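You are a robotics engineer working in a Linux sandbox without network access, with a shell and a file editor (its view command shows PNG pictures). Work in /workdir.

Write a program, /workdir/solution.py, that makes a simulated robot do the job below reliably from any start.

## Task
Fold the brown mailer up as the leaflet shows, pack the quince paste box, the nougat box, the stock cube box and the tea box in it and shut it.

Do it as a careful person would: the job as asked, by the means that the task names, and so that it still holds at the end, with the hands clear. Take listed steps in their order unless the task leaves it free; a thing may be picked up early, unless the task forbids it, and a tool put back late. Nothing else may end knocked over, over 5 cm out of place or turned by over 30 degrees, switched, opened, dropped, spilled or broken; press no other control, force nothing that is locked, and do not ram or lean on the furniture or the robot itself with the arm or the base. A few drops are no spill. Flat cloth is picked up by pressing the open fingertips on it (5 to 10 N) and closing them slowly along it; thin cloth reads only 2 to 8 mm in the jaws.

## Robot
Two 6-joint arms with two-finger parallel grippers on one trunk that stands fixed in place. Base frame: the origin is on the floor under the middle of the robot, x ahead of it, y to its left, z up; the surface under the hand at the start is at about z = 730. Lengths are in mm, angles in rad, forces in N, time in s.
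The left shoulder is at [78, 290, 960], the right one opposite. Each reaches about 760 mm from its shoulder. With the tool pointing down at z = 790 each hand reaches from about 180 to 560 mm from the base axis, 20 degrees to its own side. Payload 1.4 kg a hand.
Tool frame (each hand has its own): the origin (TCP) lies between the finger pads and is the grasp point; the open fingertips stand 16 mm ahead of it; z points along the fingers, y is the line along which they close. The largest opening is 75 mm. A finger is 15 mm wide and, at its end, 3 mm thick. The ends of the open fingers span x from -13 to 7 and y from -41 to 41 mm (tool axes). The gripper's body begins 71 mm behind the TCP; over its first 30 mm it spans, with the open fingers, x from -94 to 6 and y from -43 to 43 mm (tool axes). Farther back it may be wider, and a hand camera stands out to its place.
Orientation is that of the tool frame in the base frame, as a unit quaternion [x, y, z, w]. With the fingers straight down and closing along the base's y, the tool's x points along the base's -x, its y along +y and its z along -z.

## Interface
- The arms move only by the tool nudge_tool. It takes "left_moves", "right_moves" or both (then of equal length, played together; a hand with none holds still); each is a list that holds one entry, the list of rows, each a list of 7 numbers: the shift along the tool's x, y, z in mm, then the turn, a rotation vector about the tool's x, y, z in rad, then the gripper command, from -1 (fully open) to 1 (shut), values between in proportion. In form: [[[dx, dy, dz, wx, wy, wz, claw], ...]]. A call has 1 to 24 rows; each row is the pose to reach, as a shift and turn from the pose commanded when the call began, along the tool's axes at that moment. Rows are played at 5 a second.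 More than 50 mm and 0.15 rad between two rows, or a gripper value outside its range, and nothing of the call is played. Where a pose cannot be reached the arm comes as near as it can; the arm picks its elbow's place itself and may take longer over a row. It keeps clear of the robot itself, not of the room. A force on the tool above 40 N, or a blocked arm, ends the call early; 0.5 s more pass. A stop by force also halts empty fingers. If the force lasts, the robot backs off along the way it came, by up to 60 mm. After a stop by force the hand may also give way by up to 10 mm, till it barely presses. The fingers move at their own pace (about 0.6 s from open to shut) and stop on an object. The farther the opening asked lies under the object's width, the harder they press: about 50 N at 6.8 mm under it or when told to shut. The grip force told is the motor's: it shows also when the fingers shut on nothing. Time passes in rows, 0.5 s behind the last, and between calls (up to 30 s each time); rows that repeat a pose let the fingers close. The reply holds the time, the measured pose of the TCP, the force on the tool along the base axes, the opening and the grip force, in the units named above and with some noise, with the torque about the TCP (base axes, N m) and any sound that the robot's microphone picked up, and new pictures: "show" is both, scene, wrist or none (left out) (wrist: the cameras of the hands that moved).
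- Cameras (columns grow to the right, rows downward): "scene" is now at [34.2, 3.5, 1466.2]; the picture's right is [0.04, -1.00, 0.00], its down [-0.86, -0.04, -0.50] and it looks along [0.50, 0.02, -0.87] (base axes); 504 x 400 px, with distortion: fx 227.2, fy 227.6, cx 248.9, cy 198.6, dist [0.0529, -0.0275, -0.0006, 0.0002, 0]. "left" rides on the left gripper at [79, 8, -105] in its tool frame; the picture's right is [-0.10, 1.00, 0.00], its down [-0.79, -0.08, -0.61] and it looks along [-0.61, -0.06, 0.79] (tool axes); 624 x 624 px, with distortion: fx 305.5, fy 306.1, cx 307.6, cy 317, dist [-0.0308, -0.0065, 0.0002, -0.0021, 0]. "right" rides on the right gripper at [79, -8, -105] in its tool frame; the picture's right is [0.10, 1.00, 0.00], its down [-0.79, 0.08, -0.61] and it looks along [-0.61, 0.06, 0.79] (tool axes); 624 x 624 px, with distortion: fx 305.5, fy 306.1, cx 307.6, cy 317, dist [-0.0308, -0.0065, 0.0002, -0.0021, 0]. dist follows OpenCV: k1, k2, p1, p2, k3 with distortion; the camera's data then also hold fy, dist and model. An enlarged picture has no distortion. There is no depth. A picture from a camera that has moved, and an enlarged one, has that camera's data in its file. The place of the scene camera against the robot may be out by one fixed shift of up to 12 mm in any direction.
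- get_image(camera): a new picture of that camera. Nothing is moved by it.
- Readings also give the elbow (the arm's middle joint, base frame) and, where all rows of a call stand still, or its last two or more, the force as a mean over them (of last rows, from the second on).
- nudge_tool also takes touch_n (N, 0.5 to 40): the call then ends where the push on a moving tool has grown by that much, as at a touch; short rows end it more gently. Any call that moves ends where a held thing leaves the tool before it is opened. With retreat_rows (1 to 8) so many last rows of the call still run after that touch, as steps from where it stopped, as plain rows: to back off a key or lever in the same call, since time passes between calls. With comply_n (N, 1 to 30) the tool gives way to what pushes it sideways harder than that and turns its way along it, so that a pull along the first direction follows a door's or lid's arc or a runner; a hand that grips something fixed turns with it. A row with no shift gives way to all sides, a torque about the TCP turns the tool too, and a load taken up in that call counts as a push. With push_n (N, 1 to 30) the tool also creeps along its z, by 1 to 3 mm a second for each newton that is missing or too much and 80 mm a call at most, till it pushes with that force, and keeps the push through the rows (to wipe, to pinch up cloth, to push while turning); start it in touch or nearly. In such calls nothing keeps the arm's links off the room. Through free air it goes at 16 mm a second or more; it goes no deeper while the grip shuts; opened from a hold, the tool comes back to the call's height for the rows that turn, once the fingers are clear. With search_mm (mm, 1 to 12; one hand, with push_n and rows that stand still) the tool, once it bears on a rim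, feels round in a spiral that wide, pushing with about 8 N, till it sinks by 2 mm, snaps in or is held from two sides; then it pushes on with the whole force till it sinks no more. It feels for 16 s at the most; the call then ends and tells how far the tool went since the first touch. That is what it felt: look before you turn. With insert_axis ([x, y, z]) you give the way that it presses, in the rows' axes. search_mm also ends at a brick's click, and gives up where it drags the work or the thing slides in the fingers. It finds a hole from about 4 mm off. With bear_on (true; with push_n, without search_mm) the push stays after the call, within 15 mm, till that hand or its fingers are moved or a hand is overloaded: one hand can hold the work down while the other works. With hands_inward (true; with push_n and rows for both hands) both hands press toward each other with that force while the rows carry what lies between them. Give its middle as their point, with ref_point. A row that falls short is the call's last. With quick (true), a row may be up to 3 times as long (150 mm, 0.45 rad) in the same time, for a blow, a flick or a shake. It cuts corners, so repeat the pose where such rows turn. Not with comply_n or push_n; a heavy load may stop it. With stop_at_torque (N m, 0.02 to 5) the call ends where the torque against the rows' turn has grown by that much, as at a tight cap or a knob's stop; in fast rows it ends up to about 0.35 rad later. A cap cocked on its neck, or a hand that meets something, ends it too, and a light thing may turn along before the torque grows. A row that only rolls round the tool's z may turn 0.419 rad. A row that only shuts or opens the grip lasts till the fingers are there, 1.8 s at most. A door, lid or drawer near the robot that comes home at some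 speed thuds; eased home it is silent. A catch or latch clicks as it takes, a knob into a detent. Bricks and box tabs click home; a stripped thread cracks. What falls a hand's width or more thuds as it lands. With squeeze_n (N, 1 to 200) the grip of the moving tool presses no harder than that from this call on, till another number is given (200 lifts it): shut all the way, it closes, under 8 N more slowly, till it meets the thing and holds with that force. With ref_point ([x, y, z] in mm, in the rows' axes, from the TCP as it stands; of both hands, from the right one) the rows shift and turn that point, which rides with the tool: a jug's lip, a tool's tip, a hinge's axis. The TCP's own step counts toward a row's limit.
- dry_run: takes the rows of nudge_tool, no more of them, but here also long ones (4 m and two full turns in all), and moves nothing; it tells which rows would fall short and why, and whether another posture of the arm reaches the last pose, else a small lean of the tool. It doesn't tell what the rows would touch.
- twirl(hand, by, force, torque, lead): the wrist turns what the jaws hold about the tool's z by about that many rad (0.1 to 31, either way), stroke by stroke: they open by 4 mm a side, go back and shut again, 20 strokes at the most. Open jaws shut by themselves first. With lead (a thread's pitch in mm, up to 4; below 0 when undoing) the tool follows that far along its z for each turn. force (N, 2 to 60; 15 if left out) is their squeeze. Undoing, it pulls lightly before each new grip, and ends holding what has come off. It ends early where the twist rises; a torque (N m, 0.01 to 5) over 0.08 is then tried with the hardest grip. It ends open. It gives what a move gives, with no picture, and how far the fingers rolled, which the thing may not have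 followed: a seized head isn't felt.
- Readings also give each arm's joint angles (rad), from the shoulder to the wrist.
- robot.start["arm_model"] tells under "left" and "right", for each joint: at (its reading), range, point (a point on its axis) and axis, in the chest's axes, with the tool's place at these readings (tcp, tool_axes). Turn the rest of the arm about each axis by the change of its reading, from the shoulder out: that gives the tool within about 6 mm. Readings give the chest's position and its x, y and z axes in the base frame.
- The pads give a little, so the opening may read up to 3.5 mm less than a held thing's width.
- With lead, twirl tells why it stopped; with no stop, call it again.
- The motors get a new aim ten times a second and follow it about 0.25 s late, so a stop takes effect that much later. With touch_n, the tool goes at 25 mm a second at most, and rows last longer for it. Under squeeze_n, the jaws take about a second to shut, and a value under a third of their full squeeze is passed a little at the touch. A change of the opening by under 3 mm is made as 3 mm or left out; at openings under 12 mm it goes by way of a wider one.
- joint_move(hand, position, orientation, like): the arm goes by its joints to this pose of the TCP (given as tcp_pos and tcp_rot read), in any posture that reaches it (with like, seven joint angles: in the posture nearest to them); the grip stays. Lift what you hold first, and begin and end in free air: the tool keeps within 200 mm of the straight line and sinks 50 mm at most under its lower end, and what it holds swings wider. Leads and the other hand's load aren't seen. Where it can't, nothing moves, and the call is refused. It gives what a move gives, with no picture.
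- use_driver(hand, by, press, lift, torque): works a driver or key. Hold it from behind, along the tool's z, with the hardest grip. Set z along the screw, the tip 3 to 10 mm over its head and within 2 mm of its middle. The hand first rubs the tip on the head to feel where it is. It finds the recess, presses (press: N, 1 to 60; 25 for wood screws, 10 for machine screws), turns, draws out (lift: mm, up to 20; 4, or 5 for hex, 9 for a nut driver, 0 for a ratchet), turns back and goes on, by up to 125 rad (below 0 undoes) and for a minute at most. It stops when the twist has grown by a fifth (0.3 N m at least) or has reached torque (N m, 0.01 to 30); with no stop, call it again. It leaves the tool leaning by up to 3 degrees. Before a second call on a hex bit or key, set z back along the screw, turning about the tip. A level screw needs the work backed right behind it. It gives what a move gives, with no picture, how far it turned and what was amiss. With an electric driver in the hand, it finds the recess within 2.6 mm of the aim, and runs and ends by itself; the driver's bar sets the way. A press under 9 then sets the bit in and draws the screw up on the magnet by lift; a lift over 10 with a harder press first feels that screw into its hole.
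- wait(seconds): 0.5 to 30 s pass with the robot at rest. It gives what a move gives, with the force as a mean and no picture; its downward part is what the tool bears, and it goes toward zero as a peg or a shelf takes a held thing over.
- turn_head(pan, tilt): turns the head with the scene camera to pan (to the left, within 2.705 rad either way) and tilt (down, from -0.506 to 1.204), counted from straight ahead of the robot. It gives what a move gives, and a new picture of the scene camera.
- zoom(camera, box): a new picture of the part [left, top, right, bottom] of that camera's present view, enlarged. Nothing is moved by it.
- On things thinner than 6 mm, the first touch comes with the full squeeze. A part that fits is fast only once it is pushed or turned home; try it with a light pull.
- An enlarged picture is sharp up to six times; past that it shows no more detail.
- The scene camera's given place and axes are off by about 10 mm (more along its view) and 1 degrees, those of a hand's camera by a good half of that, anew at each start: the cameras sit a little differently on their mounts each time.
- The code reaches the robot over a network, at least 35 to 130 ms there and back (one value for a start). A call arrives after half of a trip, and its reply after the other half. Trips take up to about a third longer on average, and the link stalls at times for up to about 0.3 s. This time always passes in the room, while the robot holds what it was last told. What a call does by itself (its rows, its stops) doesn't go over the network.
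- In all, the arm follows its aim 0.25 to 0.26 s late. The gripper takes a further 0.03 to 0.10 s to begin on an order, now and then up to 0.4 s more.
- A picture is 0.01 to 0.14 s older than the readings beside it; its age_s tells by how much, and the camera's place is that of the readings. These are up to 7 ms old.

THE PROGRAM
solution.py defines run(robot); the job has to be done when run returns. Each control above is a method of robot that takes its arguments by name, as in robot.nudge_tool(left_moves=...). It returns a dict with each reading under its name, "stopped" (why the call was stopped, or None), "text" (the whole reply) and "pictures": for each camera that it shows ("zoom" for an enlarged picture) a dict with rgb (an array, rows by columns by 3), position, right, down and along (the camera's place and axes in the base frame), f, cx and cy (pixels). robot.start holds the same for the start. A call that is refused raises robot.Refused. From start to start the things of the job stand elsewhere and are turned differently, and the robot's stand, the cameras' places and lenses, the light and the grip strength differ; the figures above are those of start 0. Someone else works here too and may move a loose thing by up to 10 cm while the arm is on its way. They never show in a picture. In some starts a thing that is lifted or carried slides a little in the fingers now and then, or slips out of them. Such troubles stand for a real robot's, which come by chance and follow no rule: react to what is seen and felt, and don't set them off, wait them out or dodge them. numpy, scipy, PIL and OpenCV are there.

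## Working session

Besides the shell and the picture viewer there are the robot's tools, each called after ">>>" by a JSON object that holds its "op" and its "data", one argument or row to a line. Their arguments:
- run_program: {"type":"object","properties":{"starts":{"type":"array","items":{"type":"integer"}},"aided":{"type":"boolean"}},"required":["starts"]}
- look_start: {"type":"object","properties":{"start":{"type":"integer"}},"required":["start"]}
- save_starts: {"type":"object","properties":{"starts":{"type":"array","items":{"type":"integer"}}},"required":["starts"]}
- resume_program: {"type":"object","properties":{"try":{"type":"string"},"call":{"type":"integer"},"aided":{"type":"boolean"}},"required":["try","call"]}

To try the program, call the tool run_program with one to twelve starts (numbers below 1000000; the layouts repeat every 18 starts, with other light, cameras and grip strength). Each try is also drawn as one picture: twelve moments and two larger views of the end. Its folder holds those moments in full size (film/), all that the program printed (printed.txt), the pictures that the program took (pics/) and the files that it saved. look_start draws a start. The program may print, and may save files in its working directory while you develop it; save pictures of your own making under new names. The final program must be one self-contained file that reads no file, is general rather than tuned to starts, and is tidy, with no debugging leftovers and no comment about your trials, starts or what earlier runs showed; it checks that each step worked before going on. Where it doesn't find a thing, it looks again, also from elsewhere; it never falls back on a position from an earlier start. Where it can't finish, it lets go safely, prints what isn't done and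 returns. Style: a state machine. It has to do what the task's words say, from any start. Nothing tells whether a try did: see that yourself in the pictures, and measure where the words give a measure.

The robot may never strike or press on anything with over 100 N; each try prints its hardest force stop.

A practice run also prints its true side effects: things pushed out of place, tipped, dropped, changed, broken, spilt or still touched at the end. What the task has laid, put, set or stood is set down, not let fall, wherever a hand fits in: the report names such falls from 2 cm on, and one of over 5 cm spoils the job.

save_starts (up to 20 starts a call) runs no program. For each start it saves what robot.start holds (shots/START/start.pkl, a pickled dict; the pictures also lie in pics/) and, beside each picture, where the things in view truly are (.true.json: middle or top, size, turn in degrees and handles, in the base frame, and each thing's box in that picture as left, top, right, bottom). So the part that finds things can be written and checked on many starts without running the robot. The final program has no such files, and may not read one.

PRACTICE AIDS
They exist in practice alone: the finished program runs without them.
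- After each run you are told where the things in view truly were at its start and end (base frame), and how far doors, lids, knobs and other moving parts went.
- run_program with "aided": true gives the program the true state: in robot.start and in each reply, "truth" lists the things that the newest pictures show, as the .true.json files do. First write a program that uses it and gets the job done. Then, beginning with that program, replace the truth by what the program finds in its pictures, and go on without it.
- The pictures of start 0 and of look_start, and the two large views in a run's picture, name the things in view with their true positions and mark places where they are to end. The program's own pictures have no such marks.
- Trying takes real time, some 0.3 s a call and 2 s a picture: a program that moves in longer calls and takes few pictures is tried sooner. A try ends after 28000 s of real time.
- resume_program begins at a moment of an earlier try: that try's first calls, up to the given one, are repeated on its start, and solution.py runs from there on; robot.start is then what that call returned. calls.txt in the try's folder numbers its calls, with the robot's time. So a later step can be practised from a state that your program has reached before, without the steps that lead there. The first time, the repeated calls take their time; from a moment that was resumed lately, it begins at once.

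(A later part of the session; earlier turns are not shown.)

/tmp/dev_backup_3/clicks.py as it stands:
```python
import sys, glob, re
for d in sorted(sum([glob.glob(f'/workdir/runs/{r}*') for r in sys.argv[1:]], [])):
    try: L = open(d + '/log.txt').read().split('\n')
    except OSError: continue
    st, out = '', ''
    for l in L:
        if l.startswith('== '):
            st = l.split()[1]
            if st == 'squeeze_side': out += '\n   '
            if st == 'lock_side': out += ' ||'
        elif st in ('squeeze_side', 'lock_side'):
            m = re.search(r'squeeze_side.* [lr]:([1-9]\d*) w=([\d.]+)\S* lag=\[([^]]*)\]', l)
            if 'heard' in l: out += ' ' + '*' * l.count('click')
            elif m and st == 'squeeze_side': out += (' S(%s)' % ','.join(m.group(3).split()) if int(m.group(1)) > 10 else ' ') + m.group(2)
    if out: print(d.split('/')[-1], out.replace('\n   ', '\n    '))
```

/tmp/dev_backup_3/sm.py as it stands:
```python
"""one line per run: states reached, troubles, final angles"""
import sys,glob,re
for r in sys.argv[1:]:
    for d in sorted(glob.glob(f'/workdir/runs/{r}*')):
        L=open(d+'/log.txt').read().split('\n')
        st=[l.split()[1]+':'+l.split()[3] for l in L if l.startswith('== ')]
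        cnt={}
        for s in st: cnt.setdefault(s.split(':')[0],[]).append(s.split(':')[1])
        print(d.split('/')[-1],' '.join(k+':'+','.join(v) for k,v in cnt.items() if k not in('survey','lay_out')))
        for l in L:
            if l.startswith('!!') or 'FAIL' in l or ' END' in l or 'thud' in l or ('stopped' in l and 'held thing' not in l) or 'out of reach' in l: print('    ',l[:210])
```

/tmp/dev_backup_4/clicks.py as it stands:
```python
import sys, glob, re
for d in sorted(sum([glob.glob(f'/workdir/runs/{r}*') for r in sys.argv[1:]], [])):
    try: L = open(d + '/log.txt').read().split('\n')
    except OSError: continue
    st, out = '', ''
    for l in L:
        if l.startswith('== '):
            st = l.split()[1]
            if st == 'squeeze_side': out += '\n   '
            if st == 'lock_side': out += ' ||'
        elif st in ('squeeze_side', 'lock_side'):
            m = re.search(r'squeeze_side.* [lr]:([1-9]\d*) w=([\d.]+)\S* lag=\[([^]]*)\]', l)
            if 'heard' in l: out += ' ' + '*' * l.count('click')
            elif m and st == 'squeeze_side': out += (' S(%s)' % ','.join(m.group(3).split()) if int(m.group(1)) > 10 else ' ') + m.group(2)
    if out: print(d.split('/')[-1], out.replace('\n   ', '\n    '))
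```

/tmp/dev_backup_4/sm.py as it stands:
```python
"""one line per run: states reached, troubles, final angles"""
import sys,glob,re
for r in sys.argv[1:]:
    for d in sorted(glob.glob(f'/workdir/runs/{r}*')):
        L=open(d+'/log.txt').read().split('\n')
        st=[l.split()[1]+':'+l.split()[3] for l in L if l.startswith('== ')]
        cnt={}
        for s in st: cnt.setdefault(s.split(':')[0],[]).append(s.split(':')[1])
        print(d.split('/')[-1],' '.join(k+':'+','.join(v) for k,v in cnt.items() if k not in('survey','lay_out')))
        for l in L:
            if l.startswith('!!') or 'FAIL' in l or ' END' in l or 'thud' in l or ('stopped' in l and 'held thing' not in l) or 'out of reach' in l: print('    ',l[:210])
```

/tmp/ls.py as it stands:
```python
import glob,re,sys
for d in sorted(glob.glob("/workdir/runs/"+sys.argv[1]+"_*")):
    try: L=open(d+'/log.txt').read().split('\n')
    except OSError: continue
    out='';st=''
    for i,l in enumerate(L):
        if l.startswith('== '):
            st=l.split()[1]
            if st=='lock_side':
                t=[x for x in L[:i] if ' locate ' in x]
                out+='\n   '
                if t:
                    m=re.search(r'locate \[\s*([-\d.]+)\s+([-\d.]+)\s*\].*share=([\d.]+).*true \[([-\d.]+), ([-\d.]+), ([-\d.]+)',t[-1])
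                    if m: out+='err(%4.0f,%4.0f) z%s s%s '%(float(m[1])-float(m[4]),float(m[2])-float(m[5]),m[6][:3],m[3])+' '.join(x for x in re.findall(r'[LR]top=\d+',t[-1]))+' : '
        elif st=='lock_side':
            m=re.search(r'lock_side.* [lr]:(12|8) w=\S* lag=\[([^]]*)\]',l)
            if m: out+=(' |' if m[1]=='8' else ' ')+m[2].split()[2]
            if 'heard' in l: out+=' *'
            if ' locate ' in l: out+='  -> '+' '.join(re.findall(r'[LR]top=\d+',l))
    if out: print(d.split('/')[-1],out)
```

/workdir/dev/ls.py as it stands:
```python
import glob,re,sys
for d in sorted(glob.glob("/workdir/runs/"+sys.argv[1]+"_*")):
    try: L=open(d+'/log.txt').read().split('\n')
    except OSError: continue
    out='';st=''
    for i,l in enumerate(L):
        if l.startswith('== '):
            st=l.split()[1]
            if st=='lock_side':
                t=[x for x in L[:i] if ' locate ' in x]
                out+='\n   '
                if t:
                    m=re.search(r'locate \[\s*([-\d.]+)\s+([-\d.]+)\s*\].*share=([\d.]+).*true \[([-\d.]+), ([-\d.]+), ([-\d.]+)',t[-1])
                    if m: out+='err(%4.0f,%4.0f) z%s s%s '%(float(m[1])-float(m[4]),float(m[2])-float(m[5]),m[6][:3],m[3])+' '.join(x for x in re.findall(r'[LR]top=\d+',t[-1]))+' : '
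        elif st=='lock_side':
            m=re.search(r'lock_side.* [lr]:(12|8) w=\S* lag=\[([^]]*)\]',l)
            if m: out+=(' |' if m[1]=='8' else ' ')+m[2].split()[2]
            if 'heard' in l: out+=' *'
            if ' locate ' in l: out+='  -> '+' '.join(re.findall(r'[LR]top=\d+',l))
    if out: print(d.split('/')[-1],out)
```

```bash
cd /workdir/dev; python3 sm.py 149 | grep "^    " | cut -c1-200; python3 clicks.py 149;  python3 ls.py 149; grep -h "pick [lr]:3" ../runs/149*/log.txt | grep -o "w=[0-9./]*" | tr '\n' ' '
```

```text
     !! squeeze_side Trouble('the left side wall has sprung back') squeeze_side:1864
     [218] FAIL [428.0, -1.0, 732.0] -86.0 1 back=88 front=89 Lfe=86 Rbe=90 Rfe=90 Rinner=87 Router=90 Rtop=92
     [393] END [406.0, -4.0, 731.0] -93.0 0 Lfe=90 Linner=87 Louter=90 Ltop=92 Rbe=90 Rfe=90 Rinner=88 Router=90 Rtop=92 Rwing=89
     !! clear Trouble('a move was cut short: stopped in row 3 (left hand): the held thing left the tool; the commanded pose is now the measured one') clear:1615,put_aside:1601,pick:1427,fine:2318,play
     [43] FAIL [343.0, 15.0, 731.0] 160.0 0 
     [399] END [401.0, -1.0, 731.0] -92.0 0 Lfe=90 Linner=87 Louter=90 Ltop=92 Lwing=89 Rbe=90 Rfe=90 Rinner=87 Router=90 Rtop=93 Rwing=89
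     !! tuck Trouble('the right hand cannot reach [434. -16. 902.]') tuck:2018,line:335
     [364] FAIL [418.0, -6.0, 731.0] -90.0 0 back=90 Ltop=92 Lwing=88 Rbe=90 Rinner=87 Router=90 Rtop=92 Rwing=89
     !! tuck Trouble('the right hand cannot reach [434. -16. 902.]') tuck:2018,line:335
     [378] FAIL [418.0, -6.0, 731.0] -91.0 0 back=90 Ltop=92 Lwing=88 Rbe=90 Rinner=87 Router=90 Rtop=92 Rwing=89
     !! tuck Trouble('the right hand cannot reach [433. -16. 902.]') tuck:2018,line:335
     [392] FAIL [418.0, -6.0, 731.0] -91.0 0 back=90 Ltop=92 Lwing=88 Rbe=90 Rinner=87 Router=90 Rtop=92 Rwing=89
     [432] END [404.0, -4.0, 731.0] -92.0 0 Lfe=90 Linner=88 Louter=90 Ltop=91 Rbe=90 Rfe=90 Rinner=87 Router=90 Rtop=92 Rwing=89
     [381] END [417.0, -1.0, 731.0] -91.0 0 Lfe=90 Louter=90 Ltop=92 Rfe=90 Rinner=86 Router=90 Rtop=93 Rwing=90
     [381] END [404.0, -7.0, 731.0] -91.0 0 Lfe=90 Louter=90 Ltop=91 Rbe=90 Rfe=90 Rinner=87 Router=90 Rtop=92 Rwing=89
     [374] END [398.0, -1.0, 731.0] -93.0 0 Lfe=90 Linner=87 Louter=90 Ltop=92 Lwing=89 Rbe=90 Rfe=90 Rinner=87 Router=90 Rtop=92 Rwing=89
149_start104 
     24.9 15.4 ** S(2,-9,1)11.4 30.6 ||
     24.4 20.5 S(3,0,6)19.6 S(-3,-2,7)17.8 S(-7,-3,4)15.0 29.9
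     24.4 10.6 ** S(0,-4,2)11.2 30.4 ||
149_start80 
     23.8 15.2 ** S(-5,-9,-3)12.2 30.2 ||
     24.7 21.3 S(0,-6,3)18.6 ** S(10,-7,-5)12.9 30.0 ||
149_start81 
     23.7 10.9 ** S(0,-9,0)11.4 30.2 ||
     25.3 21.1 S(1,-4,5)18.6 ** S(13,-9,-10)13.8 29.8 ||
149_start82 
     24.1 10.5 ** S(2,-7,-5)11.6 30.6 ||
     25.2 21.1 ** S(9,-10,-11)12.6 30.3 ||
149_start85 
     24.2 10.5 S(1,-5,1)11.3 ** S(-4,-7,0)12.1 30.0 ||
     24.2 20.3 S(-2,-5,6)17.6 ** S(11,-7,-6)13.3 30.0 ||
149_start88 
     24.8 17.7 ** S(-4,-7,-6)12.1 30.1 ||
     23.9 22.6 S(-1,-4,3)19.8 ** S(14,-8,-12)13.3 30.4 ||
149_start104 
   err(  -6,   2) z732 s1.00  :  |0 -2 |1 -6 |0 -4 |-2 -5 |-17  ->   -> Rtop=93
   err(  -6,   2) z732 s0.94 Rtop=92 :  |-1 -3 |-1 -3 |-1 -5 |-3 -4 |-11  -> Rtop=92  -> Ltop=93
149_start80 
   err(  -3,  -0) z733 s0.88  :  |1 -4 |1 -5 |-2 -7 |-2 -8 |-18  ->   -> Ltop=93
   err(  -4,  -1) z733 s0.85 Ltop=93 :  |1 -2 |1 -1 |1 -5 |-2 -3 |-12  -> Ltop=92  -> Ltop=92
149_start81 
   err(  -6,   2) z732 s0.89  :  |1 -2 |1 -8 |0 -8 |-15  ->   -> Ltop=93
   err(  -6,   2) z734 s0.91 Ltop=92 :  |0 -1 |1 0 |0 -3 |-2 -3 |-12  -> Ltop=92  -> Ltop=92
149_start82 
   err(  -5,   1) z732 s0.99  :  |1 -5 |0 -4 |0 -8 |-14  ->   -> Ltop=93
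   err(  -5,   1) z733 s0.96 Ltop=92 :  |0 -3 |0 -5 |0 -4 |-2 -3 |-13  -> Ltop=92  -> Ltop=92
149_start85 
   err(  -1,   5) z733 s0.98  :  |0 -2 |1 -4 |0 -9 |-2 -5 |-14  ->   -> Ltop=93
   err(  -1,   4) z733 s0.88 Ltop=92 :  |0 -3 |0 -2 |0 -4 |-2 -3 |-12  -> Ltop=92  -> Ltop=92
149_start88 
   err(   4,   3) z732 s1.00  :  |1 -1 |1 -6 |-1 -3 |-2 -3 |-15  ->   -> Ltop=93
   err(   5,   3) z733 s0.87 Ltop=92 :  |1 -1 |1 -3 |0 -3 |0 -3 |-13  -> Ltop=92  -> Ltop=92
w=51.7/29 w=52.4/26 w=35.4/29 w=49.5/27 w=51.7/28 w=52.4/26 w=49.5/26 w=35.4/27 w=52.2/27 w=35.5/24 w=49.6/24 w=51.7/24 w=51.7/29 w=52.2/24 w=49.6/24 w=35.5/28 w=51.5/27 w=52.5/24 w=35.5/27 w=49.6/28 w=51.7/28 w=52.2/27 w=49.6/26 w=35.5/27 w=51.7/26 w=52.4/25 w=35.7/26 w=49.6/24 w=51.7/25 w=52.4/24 w=49.3/25 w=35.4/24 w=51.9/25 w=51.9/24 w=35.5/24 w=49.5/24 w=51.9/26 w=52.3/24 w=49.5/24 w=35.5/25 w=51.8/23 w=52.1/28 w=35.6/24 w=49.6/30 w=51.8/23 w=52.1/28 w=49.6/23 w=35.6/29 
```

```bash
cd /workdir/dev; ls; wc -l *.py; cp -r /workdir/dev /tmp/dev_backup_5; cat build.sh
```

```text
a_math.py
b_arm.py
bd.sh
build.sh
c_rig.py
clicks.py
d_view.py
dv.py
e_blank.py
e_room.py
ex.sh
f_boxes.py
f_cal.py
fake.py
first_success.txt
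g_table.py
h_poses.py
i_bench.py
j_job.py
k_run.py
lg.sh
lg2.sh
lg3.sh
lib.py
lid.sh
lidlog.sh
ls.py
mklib.sh
old
res.sh
s.py
s2.py
s3.py
sheet.py
sm.py
sq.sh
sub.py
t.py
v1.py
z_dev.py
   106 a_math.py
   158 b_arm.py
   220 c_rig.py
    15 clicks.py
    79 d_view.py
    20 dv.py
   196 e_blank.py
    38 e_room.py
    61 f_boxes.py
    54 f_cal.py
    65 fake.py
    46 g_table.py
   222 h_poses.py
   276 i_bench.py
   735 j_job.py
    32 k_run.py
  2223 lib.py
    20 ls.py
   330 s.py
    21 s2.py
    14 s3.py
     8 sheet.py
    11 sm.py
     2 sub.py
    11 t.py
    13 v1.py
   125 z_dev.py
  5101 total
cd /workdir/dev; cat a_math.py b_arm.py c_rig.py d_view.py e_blank.py e_room.py f_cal.py f_boxes.py g_table.py h_poses.py i_bench.py j_job.py k_run.py > lib.py; cat lib.py "$@" > ../solution.py; python3 -m py_compile ../solution.py
```

```bash
cd /workdir/dev; cat j_job.py
```

```text
# ---------------------------------------------------------------- the job

STATES = ("survey", "calibrate", "lay_out", "clear", "place", "lift", "walls", "prop", "ears", "raise_side", "roll_side", "catch_side",
          "squeeze_side", "lock_side", "pack", "wings", "tuck", "crease", "catch_lid", "shut", "press_lid", "recover")
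PLACES = {"quince paste box": (-33, 4, 0), "tea box": (33, 4, 0),           # u, v and the height of the underside
          "stock cube box": (0, -8, 19), "nougat box": (0, -21, 19)}
WAY_IN = (((0, 0, 12),), ((0, -1, 34), (0, -8, 22), (0, -7, 15)))           # straight down, and round the box before it
CALIBRATION_POSES = ((-120, 60, 900, 0, 0, 0), (-30, 170, 850, 0, 0, 85), (-70, 190, 810, -90, 50, 0), (-160, 40, 820, -20, 45, 70),
                     (-60, -60, 830, -90, 15, -60), (-140, 0, 820, 0, 35, -50), (-30, 60, 840, -150, 25, 10), (-90, 20, 800, 0, 0, 20))
SIDE_PANELS = (" outer", " top", " inner")
SIDE_SHAPES = ((0, 0, 0), (8, 41, 0), (50, 3, 3), (52, 46, 66), (90, 85, 95))      # outer wall, top and inner wall, left alone
LID_SHAPES = [{"lid": lid, "tuck": tuck} for lid, tuck in ((0, 0), (0, 43), (10, 75), (35, 80), (57, 80), (57, 45), (75, 95), (90, 90))]
MIDDLE = pose(None, (*BLANK_MIDDLE, 0))
ROOMY = 390                                         # at a nearer site, a side wall swings up against the robot's plate


def turn_of(base):
    return math.degrees(wrap(yaw_of(base) + math.pi / 2))


def hand_for(box):
    return "left" if box[1, 3] > 0 else "right"


class Job(Bench):
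    """The states of the job; each does its step, checks it and gives the name of the next one."""

    def __init__(self, robot):
        super().__init__(robot)
        self.first = self.second = None             # the hands in the order in which they hold the front wall
        self.side = self.site = self.work_x = None  # the second hand's side, and where the mailer is worked on
        self.calibrated, self.locked = [], []
        self.slides, self.missed = 0, Counter()     # how often the blank was slid, and the ways that did not work
        self.failures, self.failed = Counter(), None
        self.lid_rest = 0                           # the angle to which the lid springs back

    # ---- getting ready

    def survey(self):
        rig = self.rig
        rig.anchor(*SIDE)
        rig.play(*[rig.track(hand).swing(park_pose(hand), 75).hold(2) for hand in SIDE])
        for _ in range(2):
            base, match = spot_blank(rig.look(TABLE_TOP))
            eye, self.base, share = settle_eye(rig.look(corners(base, {}), 40), base)
            if match > 0.6 and share > 0.6:
                break
        else:
            raise Trouble("the flat mailer is not found")
        rig.eye = eye
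        self.table = Table(rig.look(TABLE_TOP))
        return "calibrate"

    def calibrate(self):
        rig, hand = self.rig, next(hand for hand in SIDE if hand not in self.calibrated)
        side, views = SIDE[hand], []
        x, y = carry(self.base, MIDDLE[:3, 3])[:2]
        for dx, dy, z, azimuth, tilt, roll in CALIBRATION_POSES:
            goal = pose(tilted(side * azimuth, tilt, side * roll), (max(min(x, 440) + dx, 310), y + side * dy, z))
            if self.reachable(hand, goal, opening=75):
                rig.play(self.reach(hand, goal, 75).hold(2), show="wrist")
                views.append(rig.hand_view(hand))
                views[-1].poses = panel_poses(self.base, {})
        self.park(hand)
        if self.locate() > 3:
            return "calibrate"
        count, scatter = calibrate(rig.arms[hand], views)
        if count < 4 or scatter > 1.8 or np.abs(rig.arms[hand].errors / ERROR_SPREAD).max() > 4.5:
            rig.arms[hand].set_errors(np.zeros(22))
            raise Trouble(f"the {hand} hand's pictures do not agree with the mailer")
        rig.white[hand] = np.median([view.balance() for view in views], 0)
        self.calibrated.append(hand)
        return "calibrate" if len(self.calibrated) < 2 else "lay_out"

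    def lay_out(self):
        """Moves the head camera's place to where the arms say it is, and chooses where to work."""
        rig = self.rig
        drift = np.mean([arm.drift() for arm in rig.arms.values()], 0) * (1, 1, 0)
        for arm in rig.arms.values():
            arm.set_errors(arm.errors - np.r_[drift, np.zeros(19)])
        rig.eye, self.base = shifted(rig.eye, -drift), shifted(self.base, -drift)
        self.table = Table(rig.look(TABLE_TOP))
        self.work_x = max(425, self.table.near + 105)
        nearer = 1 if turn_of(self.base) < 0 else -1
        self.side = max((nearer, -nearer), key=lambda side: min(self.site_at(side)[0, 3], ROOMY))
        self.first, self.second = ("left", "right")[::self.side]
        self.site = self.site_at(self.side)
        return "clear"

    def site_at(self, side):
        """Where on this side the flat mailer can lie for its first creases, clear of the leaflet."""
        sites = [standing(x, 166 * side, -105 * side) for x in np.arange(self.work_x - 25, 365, -3)]
        return next((site for site in sites if self.table.before_leaflet(corners(site, {})) > 20), sites[-1])

    def packing_grasp(self, name, hand, box, spare=0):
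        """The grasp by which a box that lies so can be taken up to be packed, or None."""
        grasps = [flat_pose(0, 0, turn, 0) @ box_grasp(name, 31, 13 if PLACES[name][2] else 15) for turn in (0, math.pi)]
        return next((G for G in grasps if self.reachable(hand, box @ G, shifted(box @ G, UP * 45), opening=75, spare=spare)), None)

    def out_of_the_way(self, name, box, spare=4):
        """Whether a box that lies so is clear of all the folding and can be packed from there."""
        balls, hand = box_balls(name, box), hand_for(box)
        swept = np.linspace(*[carry(T, MIDDLE[:3, 3]) for T in (self.base, self.site)], 8)
        return (np.abs(balls[:, 1]).min() > 395 and room_between(balls, np.c_[swept, np.full(8, 240)]) > 10
                and all(room_between(balls, box_balls(other, T)) > 30 for other, T in self.boxes.items() if other != name)
                and self.table.within(balls) > 25 and self.packing_grasp(name, hand, box, spare) is not None)

    def places_aside(self, name, hand):
        places = (flat_pose(x, y * SIDE[hand], 0, TABLE + BOXES[name][2] / 2) for y in (435, 420, 465, 495, 525) for x in range(320, 610, 15))
        return (place for place in places if self.out_of_the_way(name, place, 10))

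    def plan_clearing(self, name, hand, box):
        """A grasp on the box and a place aside to put it, or None."""
        arm, others = self.rig.arms[hand], [box_balls(other, T) for other, T in self.boxes.items() if other != name]

        def possible(T):
            return self.reachable(hand, T, shifted(T, UP * 45), opening=75)

        def clear_of_others(T):
            balls = arm.balls(arm.solve(T)[0], BOXES[name][1] + 20)
            return all(room_between(balls, other) > -3 for other in others)

        turns = [flat_pose(0, 0, turn, 0) for turn in (0, math.pi)]
        grasps = [turn @ box_grasp(name, tilt) for tilt in (0, 15, -15, 30, -30, 42, -42, 52) for turn in turns]
        grasps = [grasp for grasp in grasps if possible(box @ grasp) and clear_of_others(box @ grasp)]
        return next(((grasp, place @ turn) for place in self.places_aside(name, hand) if grasps for grasp in grasps for turn in turns
                     if possible(place @ turn @ grasp)), None)

    def put_aside(self, name):
        """Moves a box out of the way, or, if it cannot be taken up where it lies, toward there."""
        rig, hand, plan = self.rig, hand_for(self.boxes[name]), []
        if not self.plan_clearing(name, hand, self.boxes[name]):
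            place = next(self.places_aside(name, hand), pose(None, (420, 420 * SIDE[hand], 0)))
            self.drag(name, hand, place[:3, 3])
            return

        def choose_grasp(box):
            plan[:] = self.plan_clearing(name, hand, box) or ()
            if not plan:
                raise Trouble(f"no grasp is found on the {name}")
            return plan[0]

        self.pick(name, hand, choose_grasp)
        grasp, place = plan
        rig.play(self.reach(hand, shifted(place @ grasp, UP * 35), rig.arms[hand].opening), carrying=True)
        self.set_down(hand, place @ grasp)
        rig.play(rig.track(hand).hold(3, min(75, BOXES[name][1] + 24)).line(shifted(place @ grasp, UP * 45)))
        self.boxes[name] = place
        self.park(hand)

    def clear(self):
        for name in BOXES:
            self.find_box(name)
        astray = {name: box for name, box in self.boxes.items() if not self.out_of_the_way(name, box)}
        if not astray:
            return "place"
        self.put_aside(next((name for name, box in astray.items() if self.plan_clearing(name, hand_for(box), box)), min(astray)))
        return "clear"

    def plan_sliding(self):
        """The hand, the side and the slot by which the blank can be slid farthest toward its site, and its poses on the way."""
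        turn = wrap(yaw_of(self.site) - yaw_of(self.base))
        goal = self.site @ MIDDLE @ flat_pose(0, 0, np.clip(turn, -0.12, 0.12), 0)      # the fingertip has play in the slot
        distance, angle = gap(self.base @ MIDDLE, goal)
        way = [blend(self.base @ MIDDLE, goal, share) @ inv(MIDDLE) for share in np.linspace(0, 1, 3 + int(max(distance, 120 * angle) / 24))]
        for i, base in list(enumerate(way))[1:]:
            while self.table.before_leaflet(corners(base, {})) < 15:
                way[i] = base = shifted(base, (-5, 0, 0))
        best = (0,)
        for hand, side, v, lean, flip in itertools.product(SIDE, (1, -1), (29.5, -29.5), (1, -1), (1, -1)):
            arm, keys = self.rig.arms[hand], [Frame(base, side).pose(slot_key(v, lean, flip)) for base in way]
            if self.reachable(hand, shifted(keys[0], UP * 50), keys[0], opening=14):
                q, steps = arm.solve(keys[0])[0], 0
                for key in keys[1:]:
                    raised = arm.solve(shifted(key, UP * 50), q)[1]
                    q, miss = arm.solve(key, q)
                    if max(miss, raised) > 1 or q[2] < BENT + 0.1 or arm.body_room(q, 14) < 25:
                        break
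                    steps += 1
                best = max(best, (steps / 2 ** self.missed[hand, side, (v, lean, flip)], steps, v, lean, hand, side, flip))
        if not best[0]:
            raise Trouble("no way is found to slide the flat mailer")
        _, steps, v, lean, hand, side, flip = best
        return hand, side, (v, lean, flip), way[:steps + 1]

    def at_site(self):
        distance, angle = gap(self.base, self.site)
        too_near = min(self.site[0, 3], ROOMY) - self.base[0, 3]
        return max(distance / 18, angle / 0.07, too_near / 7) < max(1, 0.25 + self.slides / 4)

    def place(self):
        self.locate()
        if self.at_site():
            return "lift"
        hand, side, slot, way = self.plan_sliding()
        self.rig.play(self.reach(hand, slot_key(*slot, w=50), 14, self.frame(hand, side)))
        if not self.undisturbed():
            return "place"
        track = self.track(hand, side).line(slot_key(*slot, w=9), step=12).hold(2).line(slot_key(*slot), step=3).press(-3 * UP, 2)
        track.line(slot_key(*slot, du=-6), slot_key(*slot, du=6), slot_key(*slot), step=3).hold(2)
        keys, track.frame = [Frame(base, side).pose(slot_key(*slot)) for base in way], Frame()
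        for A, B in zip(keys, keys[1:]):
            track.line(B, step=6, turn=0.05, force=1.5 * unit(B[:3, 3] - A[:3, 3] + 1e-6) - 3 * UP)
        self.rig.play(track.hold(2).press(SLACK, 2).line(shifted(keys[-1], UP * 50), step=15))
        self.base, self.slides = way[-1], self.slides + 1
        self.park(hand)
        self.locate()
        if gap(self.base @ MIDDLE, way[-1] @ MIDDLE)[0] > 0.6 * gap(way[0] @ MIDDLE, way[-1] @ MIDDLE)[0] + 5:
            self.missed[hand, side, slot] += 1
        return "place"

    # ---- back wall and front wall

    def lift(self):
        """One hand pins the back wall; the other pushes the front edge toward it till the base rises, and so creases it."""
        rig, hand = self.rig, self.first
        track = self.approach(self.second, back_pin(70), 0, self.side)
        rig.play(track.line(back_pin(11), step=15).hold(1).line(back_pin(2.6), step=3).press((0, -5, -16)).hold(1))
        if self.angles.get("base", 0) > 12:
            return "walls"

        def arc(tilt, r=165):
            return front_edge(56.5 - r * cosd(tilt), r * sind(tilt))

        track = self.approach(hand, front_edge(-123, 50), 50, self.side)
        track.line(front_edge(-119, 6), step=12).line(front_edge(-119, 0), step=3).hold(1).line(front_edge(-104, 0), step=3).hold(1)
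        track.line(front_edge(-109, 0), force=(0, 4, -1)).press((0, 10, -1), 2).hold(1)
        for tilt in np.arange(2.5, 71, 2.5):
            track.line(arc(tilt), force=base_load(tilt, 10, min(2, tilt / 7.5)))
        track.hold(2).line(arc(55), force=base_load(55, 5, 0), step=10).line(arc(40, 170), force=SLACK, step=10)
        rig.play(track.line(arc(40, 240)))
        self.angles["base"] = 20
        self.locate("base")
        if self.angles["base"] < 12:
            raise Trouble("the base has not risen")
        return "walls"

    def pinch_base(self):
        """Pinches the front wall while it is still in line with the risen base."""
        tilt = self.angles["base"] + 1
        track = self.reach(self.first, front_grip(tilt + 2, 0, 75, tilt + 2), 36, self.frame(self.first, self.side))
        self.rig.play(track.hold(1).line(front_grip(tilt, 0, 24, tilt), step=12).hold(1).hold(4, 0))
        self.check_pinch(self.first, "front wall")

    def walls(self):
        """Rolls the base over the back wall to crease that, lays it down again and creases the front wall."""
        rig, hand, pin, side = self.rig, self.first, self.second, self.side
        if not self.hold:
            self.pinch_base()

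        def roll(tilts, load):
            track = self.track(hand, side)
            for tilt in tilts:
                track.line(front_grip(tilt, 0, 24, tilt), step=12, force=front_load(tilt, base_load(tilt, *load(tilt))))
            return track.hold(1)

        def creasing(tilt):
            return min(10, tilt / 9, 21 - tilt / 10), 2.7

        rig.play(roll(np.linspace(self.angles["base"] + 5, 92, 8), creasing), self.track(pin, side).press((0, -3, -9), 10))
        self.angles = {"base": 92}
        rig.play(self.track(pin, side).press((0, 0, -4), 1).line(shifted(back_pin(6), (0, 20, 0)), step=10, force=SLACK)
                 .line(shifted(back_pin(33), (-35, 140, 0))))
        self.park(pin)
        peak = next((tilt for tilt in (138, 134, 130) if self.reachable(hand, self.frame(hand, side).pose(front_grip(tilt, 0, 24, tilt)))), 126)
        rig.play(roll(np.linspace(102, peak, 4), creasing).press(front_load(peak, (0, -4, -13))).hold(1))
        track = roll(np.linspace(peak - 8, 80, 6), lambda tilt: ((tilt - 80) / 7.5, (tilt - 80) / 30))
< truncated lines 270-435 >
...s and rig.clicks > 1 or self.failures["lock_side"]):
            raise Trouble(f"the {hand} side wall is not locked")
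        self.angles.update({hand + " outer": 90, hand + " top": 89, hand + " inner": 91, "back": 88})
        self.locked.append(hand)
        if len(self.locked) == 2:
            self.bring(self.packing_site("left"))
        self.let_go(87)
        self.locate("back", "lid")
        return "ears" if len(self.locked) < 2 else "pack"

    # ---- packing

    def packing_site(self, hand):
        """Where the mailer stands for this hand to lay a box lengthwise: turned so that the wrist passes the lid."""
        return standing(self.work_x, 0, 27 * SIDE[hand])

    def push_back(self, hand, tool):
        """With the front finger, pushes the box just laid in back against the back wall."""
        def finger(v, roll):
            R = rot(U * math.radians(roll)) @ (inv(self.base) @ tool)[:3, :3]
            return touching(R, (7, -np.sign(R[1, 1]) * 27.5, 16), (0, v, 28))

        track = self.track(hand, 1).line(finger(-35, 13), step=5)
        for v in range(-30, 13, 6):
            track.line(finger(v, np.interp(v, (-35, 0), (13, 25))))
        self.rig.play(track.hold(2).line(finger(-2, 25), step=5).line(shifted(finger(-2, 25), (0, -20, 70)), step=12))

    def pack(self):
        rig, name = self.rig, next((name for name in PLACES if name not in self.packed), None)
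        if name is None:
            return "wings"
        self.find_box(name)
        hand, (u, v, w) = hand_for(self.boxes[name]), PLACES[name]
        self.locate("lid")
        if self.packing_grasp(name, hand, self.boxes[name], 2) is None:
            self.put_aside(name)
            return "pack"
        distance, angle = gap(self.base, self.packing_site(hand))
        if (w and angle > 0.12) or distance > 30:
            self.take_hold(hand)
            self.bring(self.packing_site(hand))
            self.let_go(89)
            self.locate("lid")

        def choose_grasp(box):
            grasp = self.packing_grasp(name, hand, box)
            if grasp is None:
                raise Trouble(f"no grasp is found on the {name}")
            return grasp

        grasp = self.pick(name, hand, choose_grasp)
        tail = (-SIDE[hand] * U if w else slope(0))
        place = flat_pose(u, v, 0 if w else math.pi / 2, HALF + w + BOXES[name][2] / 2)
        place = max((place @ flat_pose(0, 0, turn, 0) for turn in (0, math.pi)), key=lambda T: -(T @ grasp)[:3, 2] @ tail)
        for _ in range(3):
            rig.play(self.reach(hand, shifted(self.base @ place @ grasp, UP * (72 - w)), rig.arms[hand].opening).hold(1), carrying=True)
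            self.check_grip(hand, name)
            if self.undisturbed():
                break
        tool = self.base @ place @ grasp
        rig.play(rig.track(hand).line(shifted(tool, UP * (72 - w)), step=8), carrying=True)
        self.set_down(hand, tool, np.array(WAY_IN[name == "nougat box"]) @ self.base[:3, :3].T)
        rig.play(rig.track(hand).hold(3, BOXES[name][1] + 5))
        if name == "stock cube box":
            self.push_back(hand, tool)
            place = shifted(place, (0, 36, 0))
        else:
            rig.play(rig.track(hand).line(shifted(tool, UP * (75 - w)), step=12))
        self.packed[name] = place
        self.park(hand)
        self.locate("lid")
        if box_shown(rig.look(corners(self.base, self.angles)), name, self.base @ place) < 0.5:
            raise Trouble(f"the {name} does not lie in its place")
        return "pack"

    # ---- shutting

    def twist_wing(self, hand, first):
        """Pinches a wing and turns it about its crease, as a push on the flat wing would bend the lid instead."""
        self.rig.play(self.approach(hand, wing_pinch(first, 72), 36).line(wing_pinch(first), step=12).hold(1).hold(4, 0))
        self.check_pinch(hand, "wing")
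        track = self.track(hand)
        for angle in (*np.linspace(first + 6, 70, 10), 70, 58, 46, 35):
            track.line(wing_pinch(angle), force=np.r_[SLACK, -140 * UP * (len(track.rows) < 12)])
        self.rig.play(track.hold(3, 30).line(wing_pinch(35, 72)))
        self.angles[hand + " wing"] = 33

    def wings(self):
        """Folds a wing, and presses it nearly flat on the lid so that it springs back to a right angle."""
        rig, hand = self.rig, next((hand for hand in SIDE if self.angles.get(hand + " wing", 0) < 82), None)
        if hand is None:
            return "tuck"
        self.take_hold(OTHER[hand])
        name, site = hand + " wing", standing(self.work_x - 12, 0, 0)
        if gap(self.base, site)[0] > 12 or gap(self.base, site)[1] > 0.06:
            self.bring(site)
        rig.play(self.holding(89, 10, 250).hold(1))
        self.locate("lid")
        if self.angles.get(name, 0) < 30:
            self.twist_wing(hand, self.angles.get(name, 0))
        first = self.angles[name]
        track = self.approach(hand, wing_pose(first, off=18, r=72), 50).line(wing_pose(first, off=18), step=15)
        for angle in np.linspace(first, 120, 8):
            push = min(3.6, (angle - first) / 8)
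            track.line(wing_pose(angle, give=2 * push * cosd(angle)), force=push * wing_push(angle), step=8)
        for angle, opening, push in ((130, 38, 3), (142, 28, 2), (152, 20, 1), (159, 15, 0)):
            track.line(wing_pose(angle, opening, 1.5), opening=opening, force=push * wing_push(110), step=5).hold(1)
        rig.play(track.hold(3))
        track = self.track(hand).line(wing_pose(130, 42), opening=42, step=8).line(wing_pose(90, 58, 9), opening=58, step=10)
        rig.play(track.hold(1).line(shifted(wing_pose(90, 58, 9), (60, 0, 25))))
        self.angles[name] = 88
        self.park(hand)
        self.let_go(89)
        self.see_wing(name)
        if self.angles[name] < 82:
            raise Trouble(f"the {name} is not folded")
        return "wings"

    def see_wing(self, name):
        self.recognise([{name: angle} for angle in (0, 30, 60, 88)], "lid", name)

    def tuck(self):
        rig, hand = self.rig, "right"
        rig.play(self.approach(hand, tuck_pinch(0, 75), 40).line(tuck_pinch(0), step=12).hold(1).hold(4, 0))
        self.check_pinch(hand, "tuck flap")
        track = self.track(hand).press(tuck_load(0, 0, 4), 2)
        for tuck in range(8, 89, 8):
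            track.line(tuck_pinch(tuck), force=tuck_load(tuck, min(220, tuck * 20), 4, min(2.2, tuck / 10)))
        track.hold(2)
        for tuck in (76, 65, 54, 44):
            track.line(tuck_pinch(tuck), force=tuck_load(tuck, (tuck - 44) * 5, (tuck - 44) / 11))
        rig.play(track.hold(3, 40).line(tuck_pinch(44, 75)))
        self.angles["tuck"] = 43
        return "crease"

    def cornering(self, track, corner, steps):
        """Leads a track through these steps of a way to take the corner between the tuck and the lid."""
        for step in steps:
            T, opening, load = corner(*step)
            track.line(T, opening=opening, step=5, force=load)
        return track

    def crease(self):
        """Folds the tuck farther, till its corner with the lid is cradled between the fingertips."""
        start, opening, _ = corner_press(0, 43, 44, 8, 8)
        track = self.approach("right", shifted(start, UP * 20), opening).line(start, step=10)
        self.cornering(track, corner_press, [(1, 45, 44, 8), (6, 50, 44, 8), (11, 56, 44, 8), (14, 62, 44, 8), (16, 68, 44, 8), (17, 74, 43, 7),
                                             (17, 80, 42, 6), (17, 86, 41, 4), (16, 92, 40), (15, 98, 39), (14, 104, 38), (13, 110, 37),
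                                             (12, 118, 36), (12, 126, 35)])
        self.rig.play(self.cornering(track, corner_cradle, [(12, 132), (15, 132), (19, 132)]).hold(1))
        self.angles["lid"] = 19
        return "shut"

    def see_lid(self):
        """From above, the lid hardly changes the mailer's outline: a hand's camera looks at it from the side."""
        self.rig.play(self.reach("right", LID_VIEW, 75, self.frame("right")).hold(2), show="wrist")
        view = self.rig.hand_view("right")
        self.park("right")
        base, self.angles, _ = best_fit(view, [(self.base, {**self.angles, **shape}) for shape in LID_SHAPES], ("lid", "tuck"))
        self.angles["lid"] = min(self.angles["lid"], 90)
        return self.angles["lid"], self.angles["tuck"]

    def catch_lid(self):
        """Cradles the corner again, with the tuck creased already; the other hand keeps the mailer from sliding back."""
        self.lid_rest = lid = self.angles["lid"] = self.angles["lid"] - 2
        tuck = min(self.angles["tuck"], 95)
        if lid > 20 and self.reachable("left", self.frame("left").pose(back_stop(76, 5))):
            track = self.approach("left", back_stop(85, 45), 0).line(back_stop(76, 12), step=12).line(back_stop(66, 10), step=3)
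            self.rig.play(track.hold(1).line(back_stop(66, 4), step=2).press(-8 * UP).hold(1))
        steps = [(lid, angle, np.clip((angle - tuck) / (132 - tuck), 0, 1), np.interp(lid + angle, (105, 135), (12, 0)), lid)
                 for angle in np.linspace(tuck - 15, 132, 12)]
        start, opening, _ = corner_cradle(*steps[0])
        track = self.approach("right", shifted(start, UP * 35), opening).line(start, step=8)
        self.rig.play(self.cornering(track, corner_cradle, steps).hold(1))
        return "shut"

    def shut(self):
        """Brings the tuck's end in behind the front wall, lets it spring against that and swings the finger away from it."""
        rig, hand, cradle = self.rig, "right", functools.partial(corner_cradle, rest=self.lid_rest)
        swing = [((lid - 3.5, 132), (lid, 132)) for lid in np.arange(67, self.angles["lid"] + 3, -7)[::-1]]
        self.angles.update(lid=40, tuck=85)
        if rig.lag(hand)[2] < -10:
            raise Trouble("the lid has slipped from the fingers")
        for steps in (*swing, ((69, 127, 0.8), (70, 122, 0.6)), ((70, 116, 0.5), (70, 110, 0.4))):
            rig.correct(hand)
            rig.play(self.cornering(self.track(hand), cradle, steps).hold(1))
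        rig.correct(hand)
        track = self.cornering(self.track(hand), cradle, ((70, 104, 0.3), (70, 98, 0)))
        for lid, pitch in ((72, 68), (75, 82), (79, 95)):
            track.line(lid_press(lid, pitch), opening=55, step=4, force=-4 * UP).hold(2)
        return self.press_down(track)

    def press_lid(self):
        """Comes down on a lid that is nearly shut."""
        start = lid_press(self.angles["lid"], 100)
        return self.press_down(self.approach("right", shifted(start, UP * 35), 55).line(start, step=6))

    def press_down(self, track):
        rig, shut = self.rig, lid_press(90, 100)
        rig.play(track.line(lid_press(84, 100), step=4, force=-6 * UP).hold(2).line(shut, step=4, force=-8 * UP).hold(5))
        rig.play(self.track("right").press(SLACK).line(shifted(shut, UP * 15), step=4).line(shifted(shut, UP * 110)),
                 self.track("left").press(SLACK))
        self.angles.update(lid=60, tuck=90)
        self.free("left")
        if self.see_lid()[0] < 84:
            raise Trouble("the lid does not stay shut")
        return "done"

    # ---- after a step has failed

    def stop_work(self, keep_hold=False):
        """Takes the force off both hands and frees them, the one that holds the front wall last."""
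        rig = self.rig
        rig.rest(0.5)
        rig.anchor(*SIDE)
        rig.take_over()
        holder = self.hold.hand if self.hold else self.first or "left"
        self.free(OTHER[holder])
        if not (keep_hold and self.hold and self.pinches(holder)):
            self.free(holder)

    def recover(self):
        """Frees the hands, sees what shape the mailer has and gives the state to go on from."""
        stage = STATES.index(self.failed)
        self.stop_work(keep_hold=STATES.index("prop") <= stage <= STATES.index("lock_side") and not self.failures["recover"])
        if stage <= STATES.index("place"):
            if self.failed != "survey":
                self.locate()
            return self.failed
        if stage <= STATES.index("prop"):
            return self.recover_walls()
        if stage <= STATES.index("lock_side"):
            return self.recover_side()
        if self.failed == "pack":
            self.locate("lid")
            return "pack"
        if self.failed == "wings":
            for hand in SIDE:
                self.see_wing(hand + " wing")
            return "wings"
        return self.recover_lid()

    def recover_walls(self):
        leg = self.second + " back ear"
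        if not self.hold:
            shapes = ((0, 0, 0), (20, 0, 0), (45, 0, 0), (65, 0, 0), (65, 0, 62), (0, 35, 62), (-2, 67, 62))
            self.recognise([dict(zip(("base", "back", "front", leg), (*shape, 0))) for shape in shapes], "base", "back")
            if self.angles["back"] > 67:
                self.angles[leg] = -70
                return "ears"
            if self.angles["front"]:
                self.angles["back"] += self.angles["base"]
                self.take_hold(self.first, (self.side, 0))
        if self.hold:
            self.locate("back", "lid")
            return "prop" if self.angles["back"] > 52 else self.tip_back()
        if self.angles["base"] < 3:
            self.angles = {}
            return "clear"
        self.angles["back"] = 0
        if self.angles["base"] > 12 and not self.at_site():
            self.pinch_base()
            self.slide(self.first, [self.site], 0)
            self.free(self.first)
            self.locate("base")
        return "lift"

    def tip_back(self):
        """Lays a back wall that has sunk down on the table again, to crease it anew."""
        self.bring(self.site)
        tilt, track = max(self.angles["back"], 20), self.track(self.first, self.side)
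        for share in np.linspace(0.2, 1, 5):
            track.line(front_grip(89 + share * (tilt - 27), 0, 24, share * tilt), step=12)
        self.rig.play(track.hold(1))
        self.angles = {"base": tilt, "front": 62}
        self.locate("base")
        return "lift"

    def recover_side(self):
        if len(self.locked) == 2:
            if self.hold:
                self.let_go(87)
            self.locate("back", "lid")
            return "pack"
        outer = self.see_side()
        if outer < 15:
            if self.hold:
                self.let_go(87 if self.locked else 62)
            return "ears"
        if not self.hold:
            self.take_hold(OTHER[self.side_hand()])
        self.rig.play(self.holding(88 if self.locked else 86, 13, 200).hold(1))
        self.locate(*self.loose)
        return "catch_side" if outer < 80 else "lock_side"

    def recover_lid(self):
        self.recognise(LID_SHAPES)
        lid, tuck = self.see_lid()
        if lid < 20 and tuck < 55:
            return "tuck" if tuck < 28 else "crease"
        return "catch_lid" if lid < 67 else "press_lid"
```

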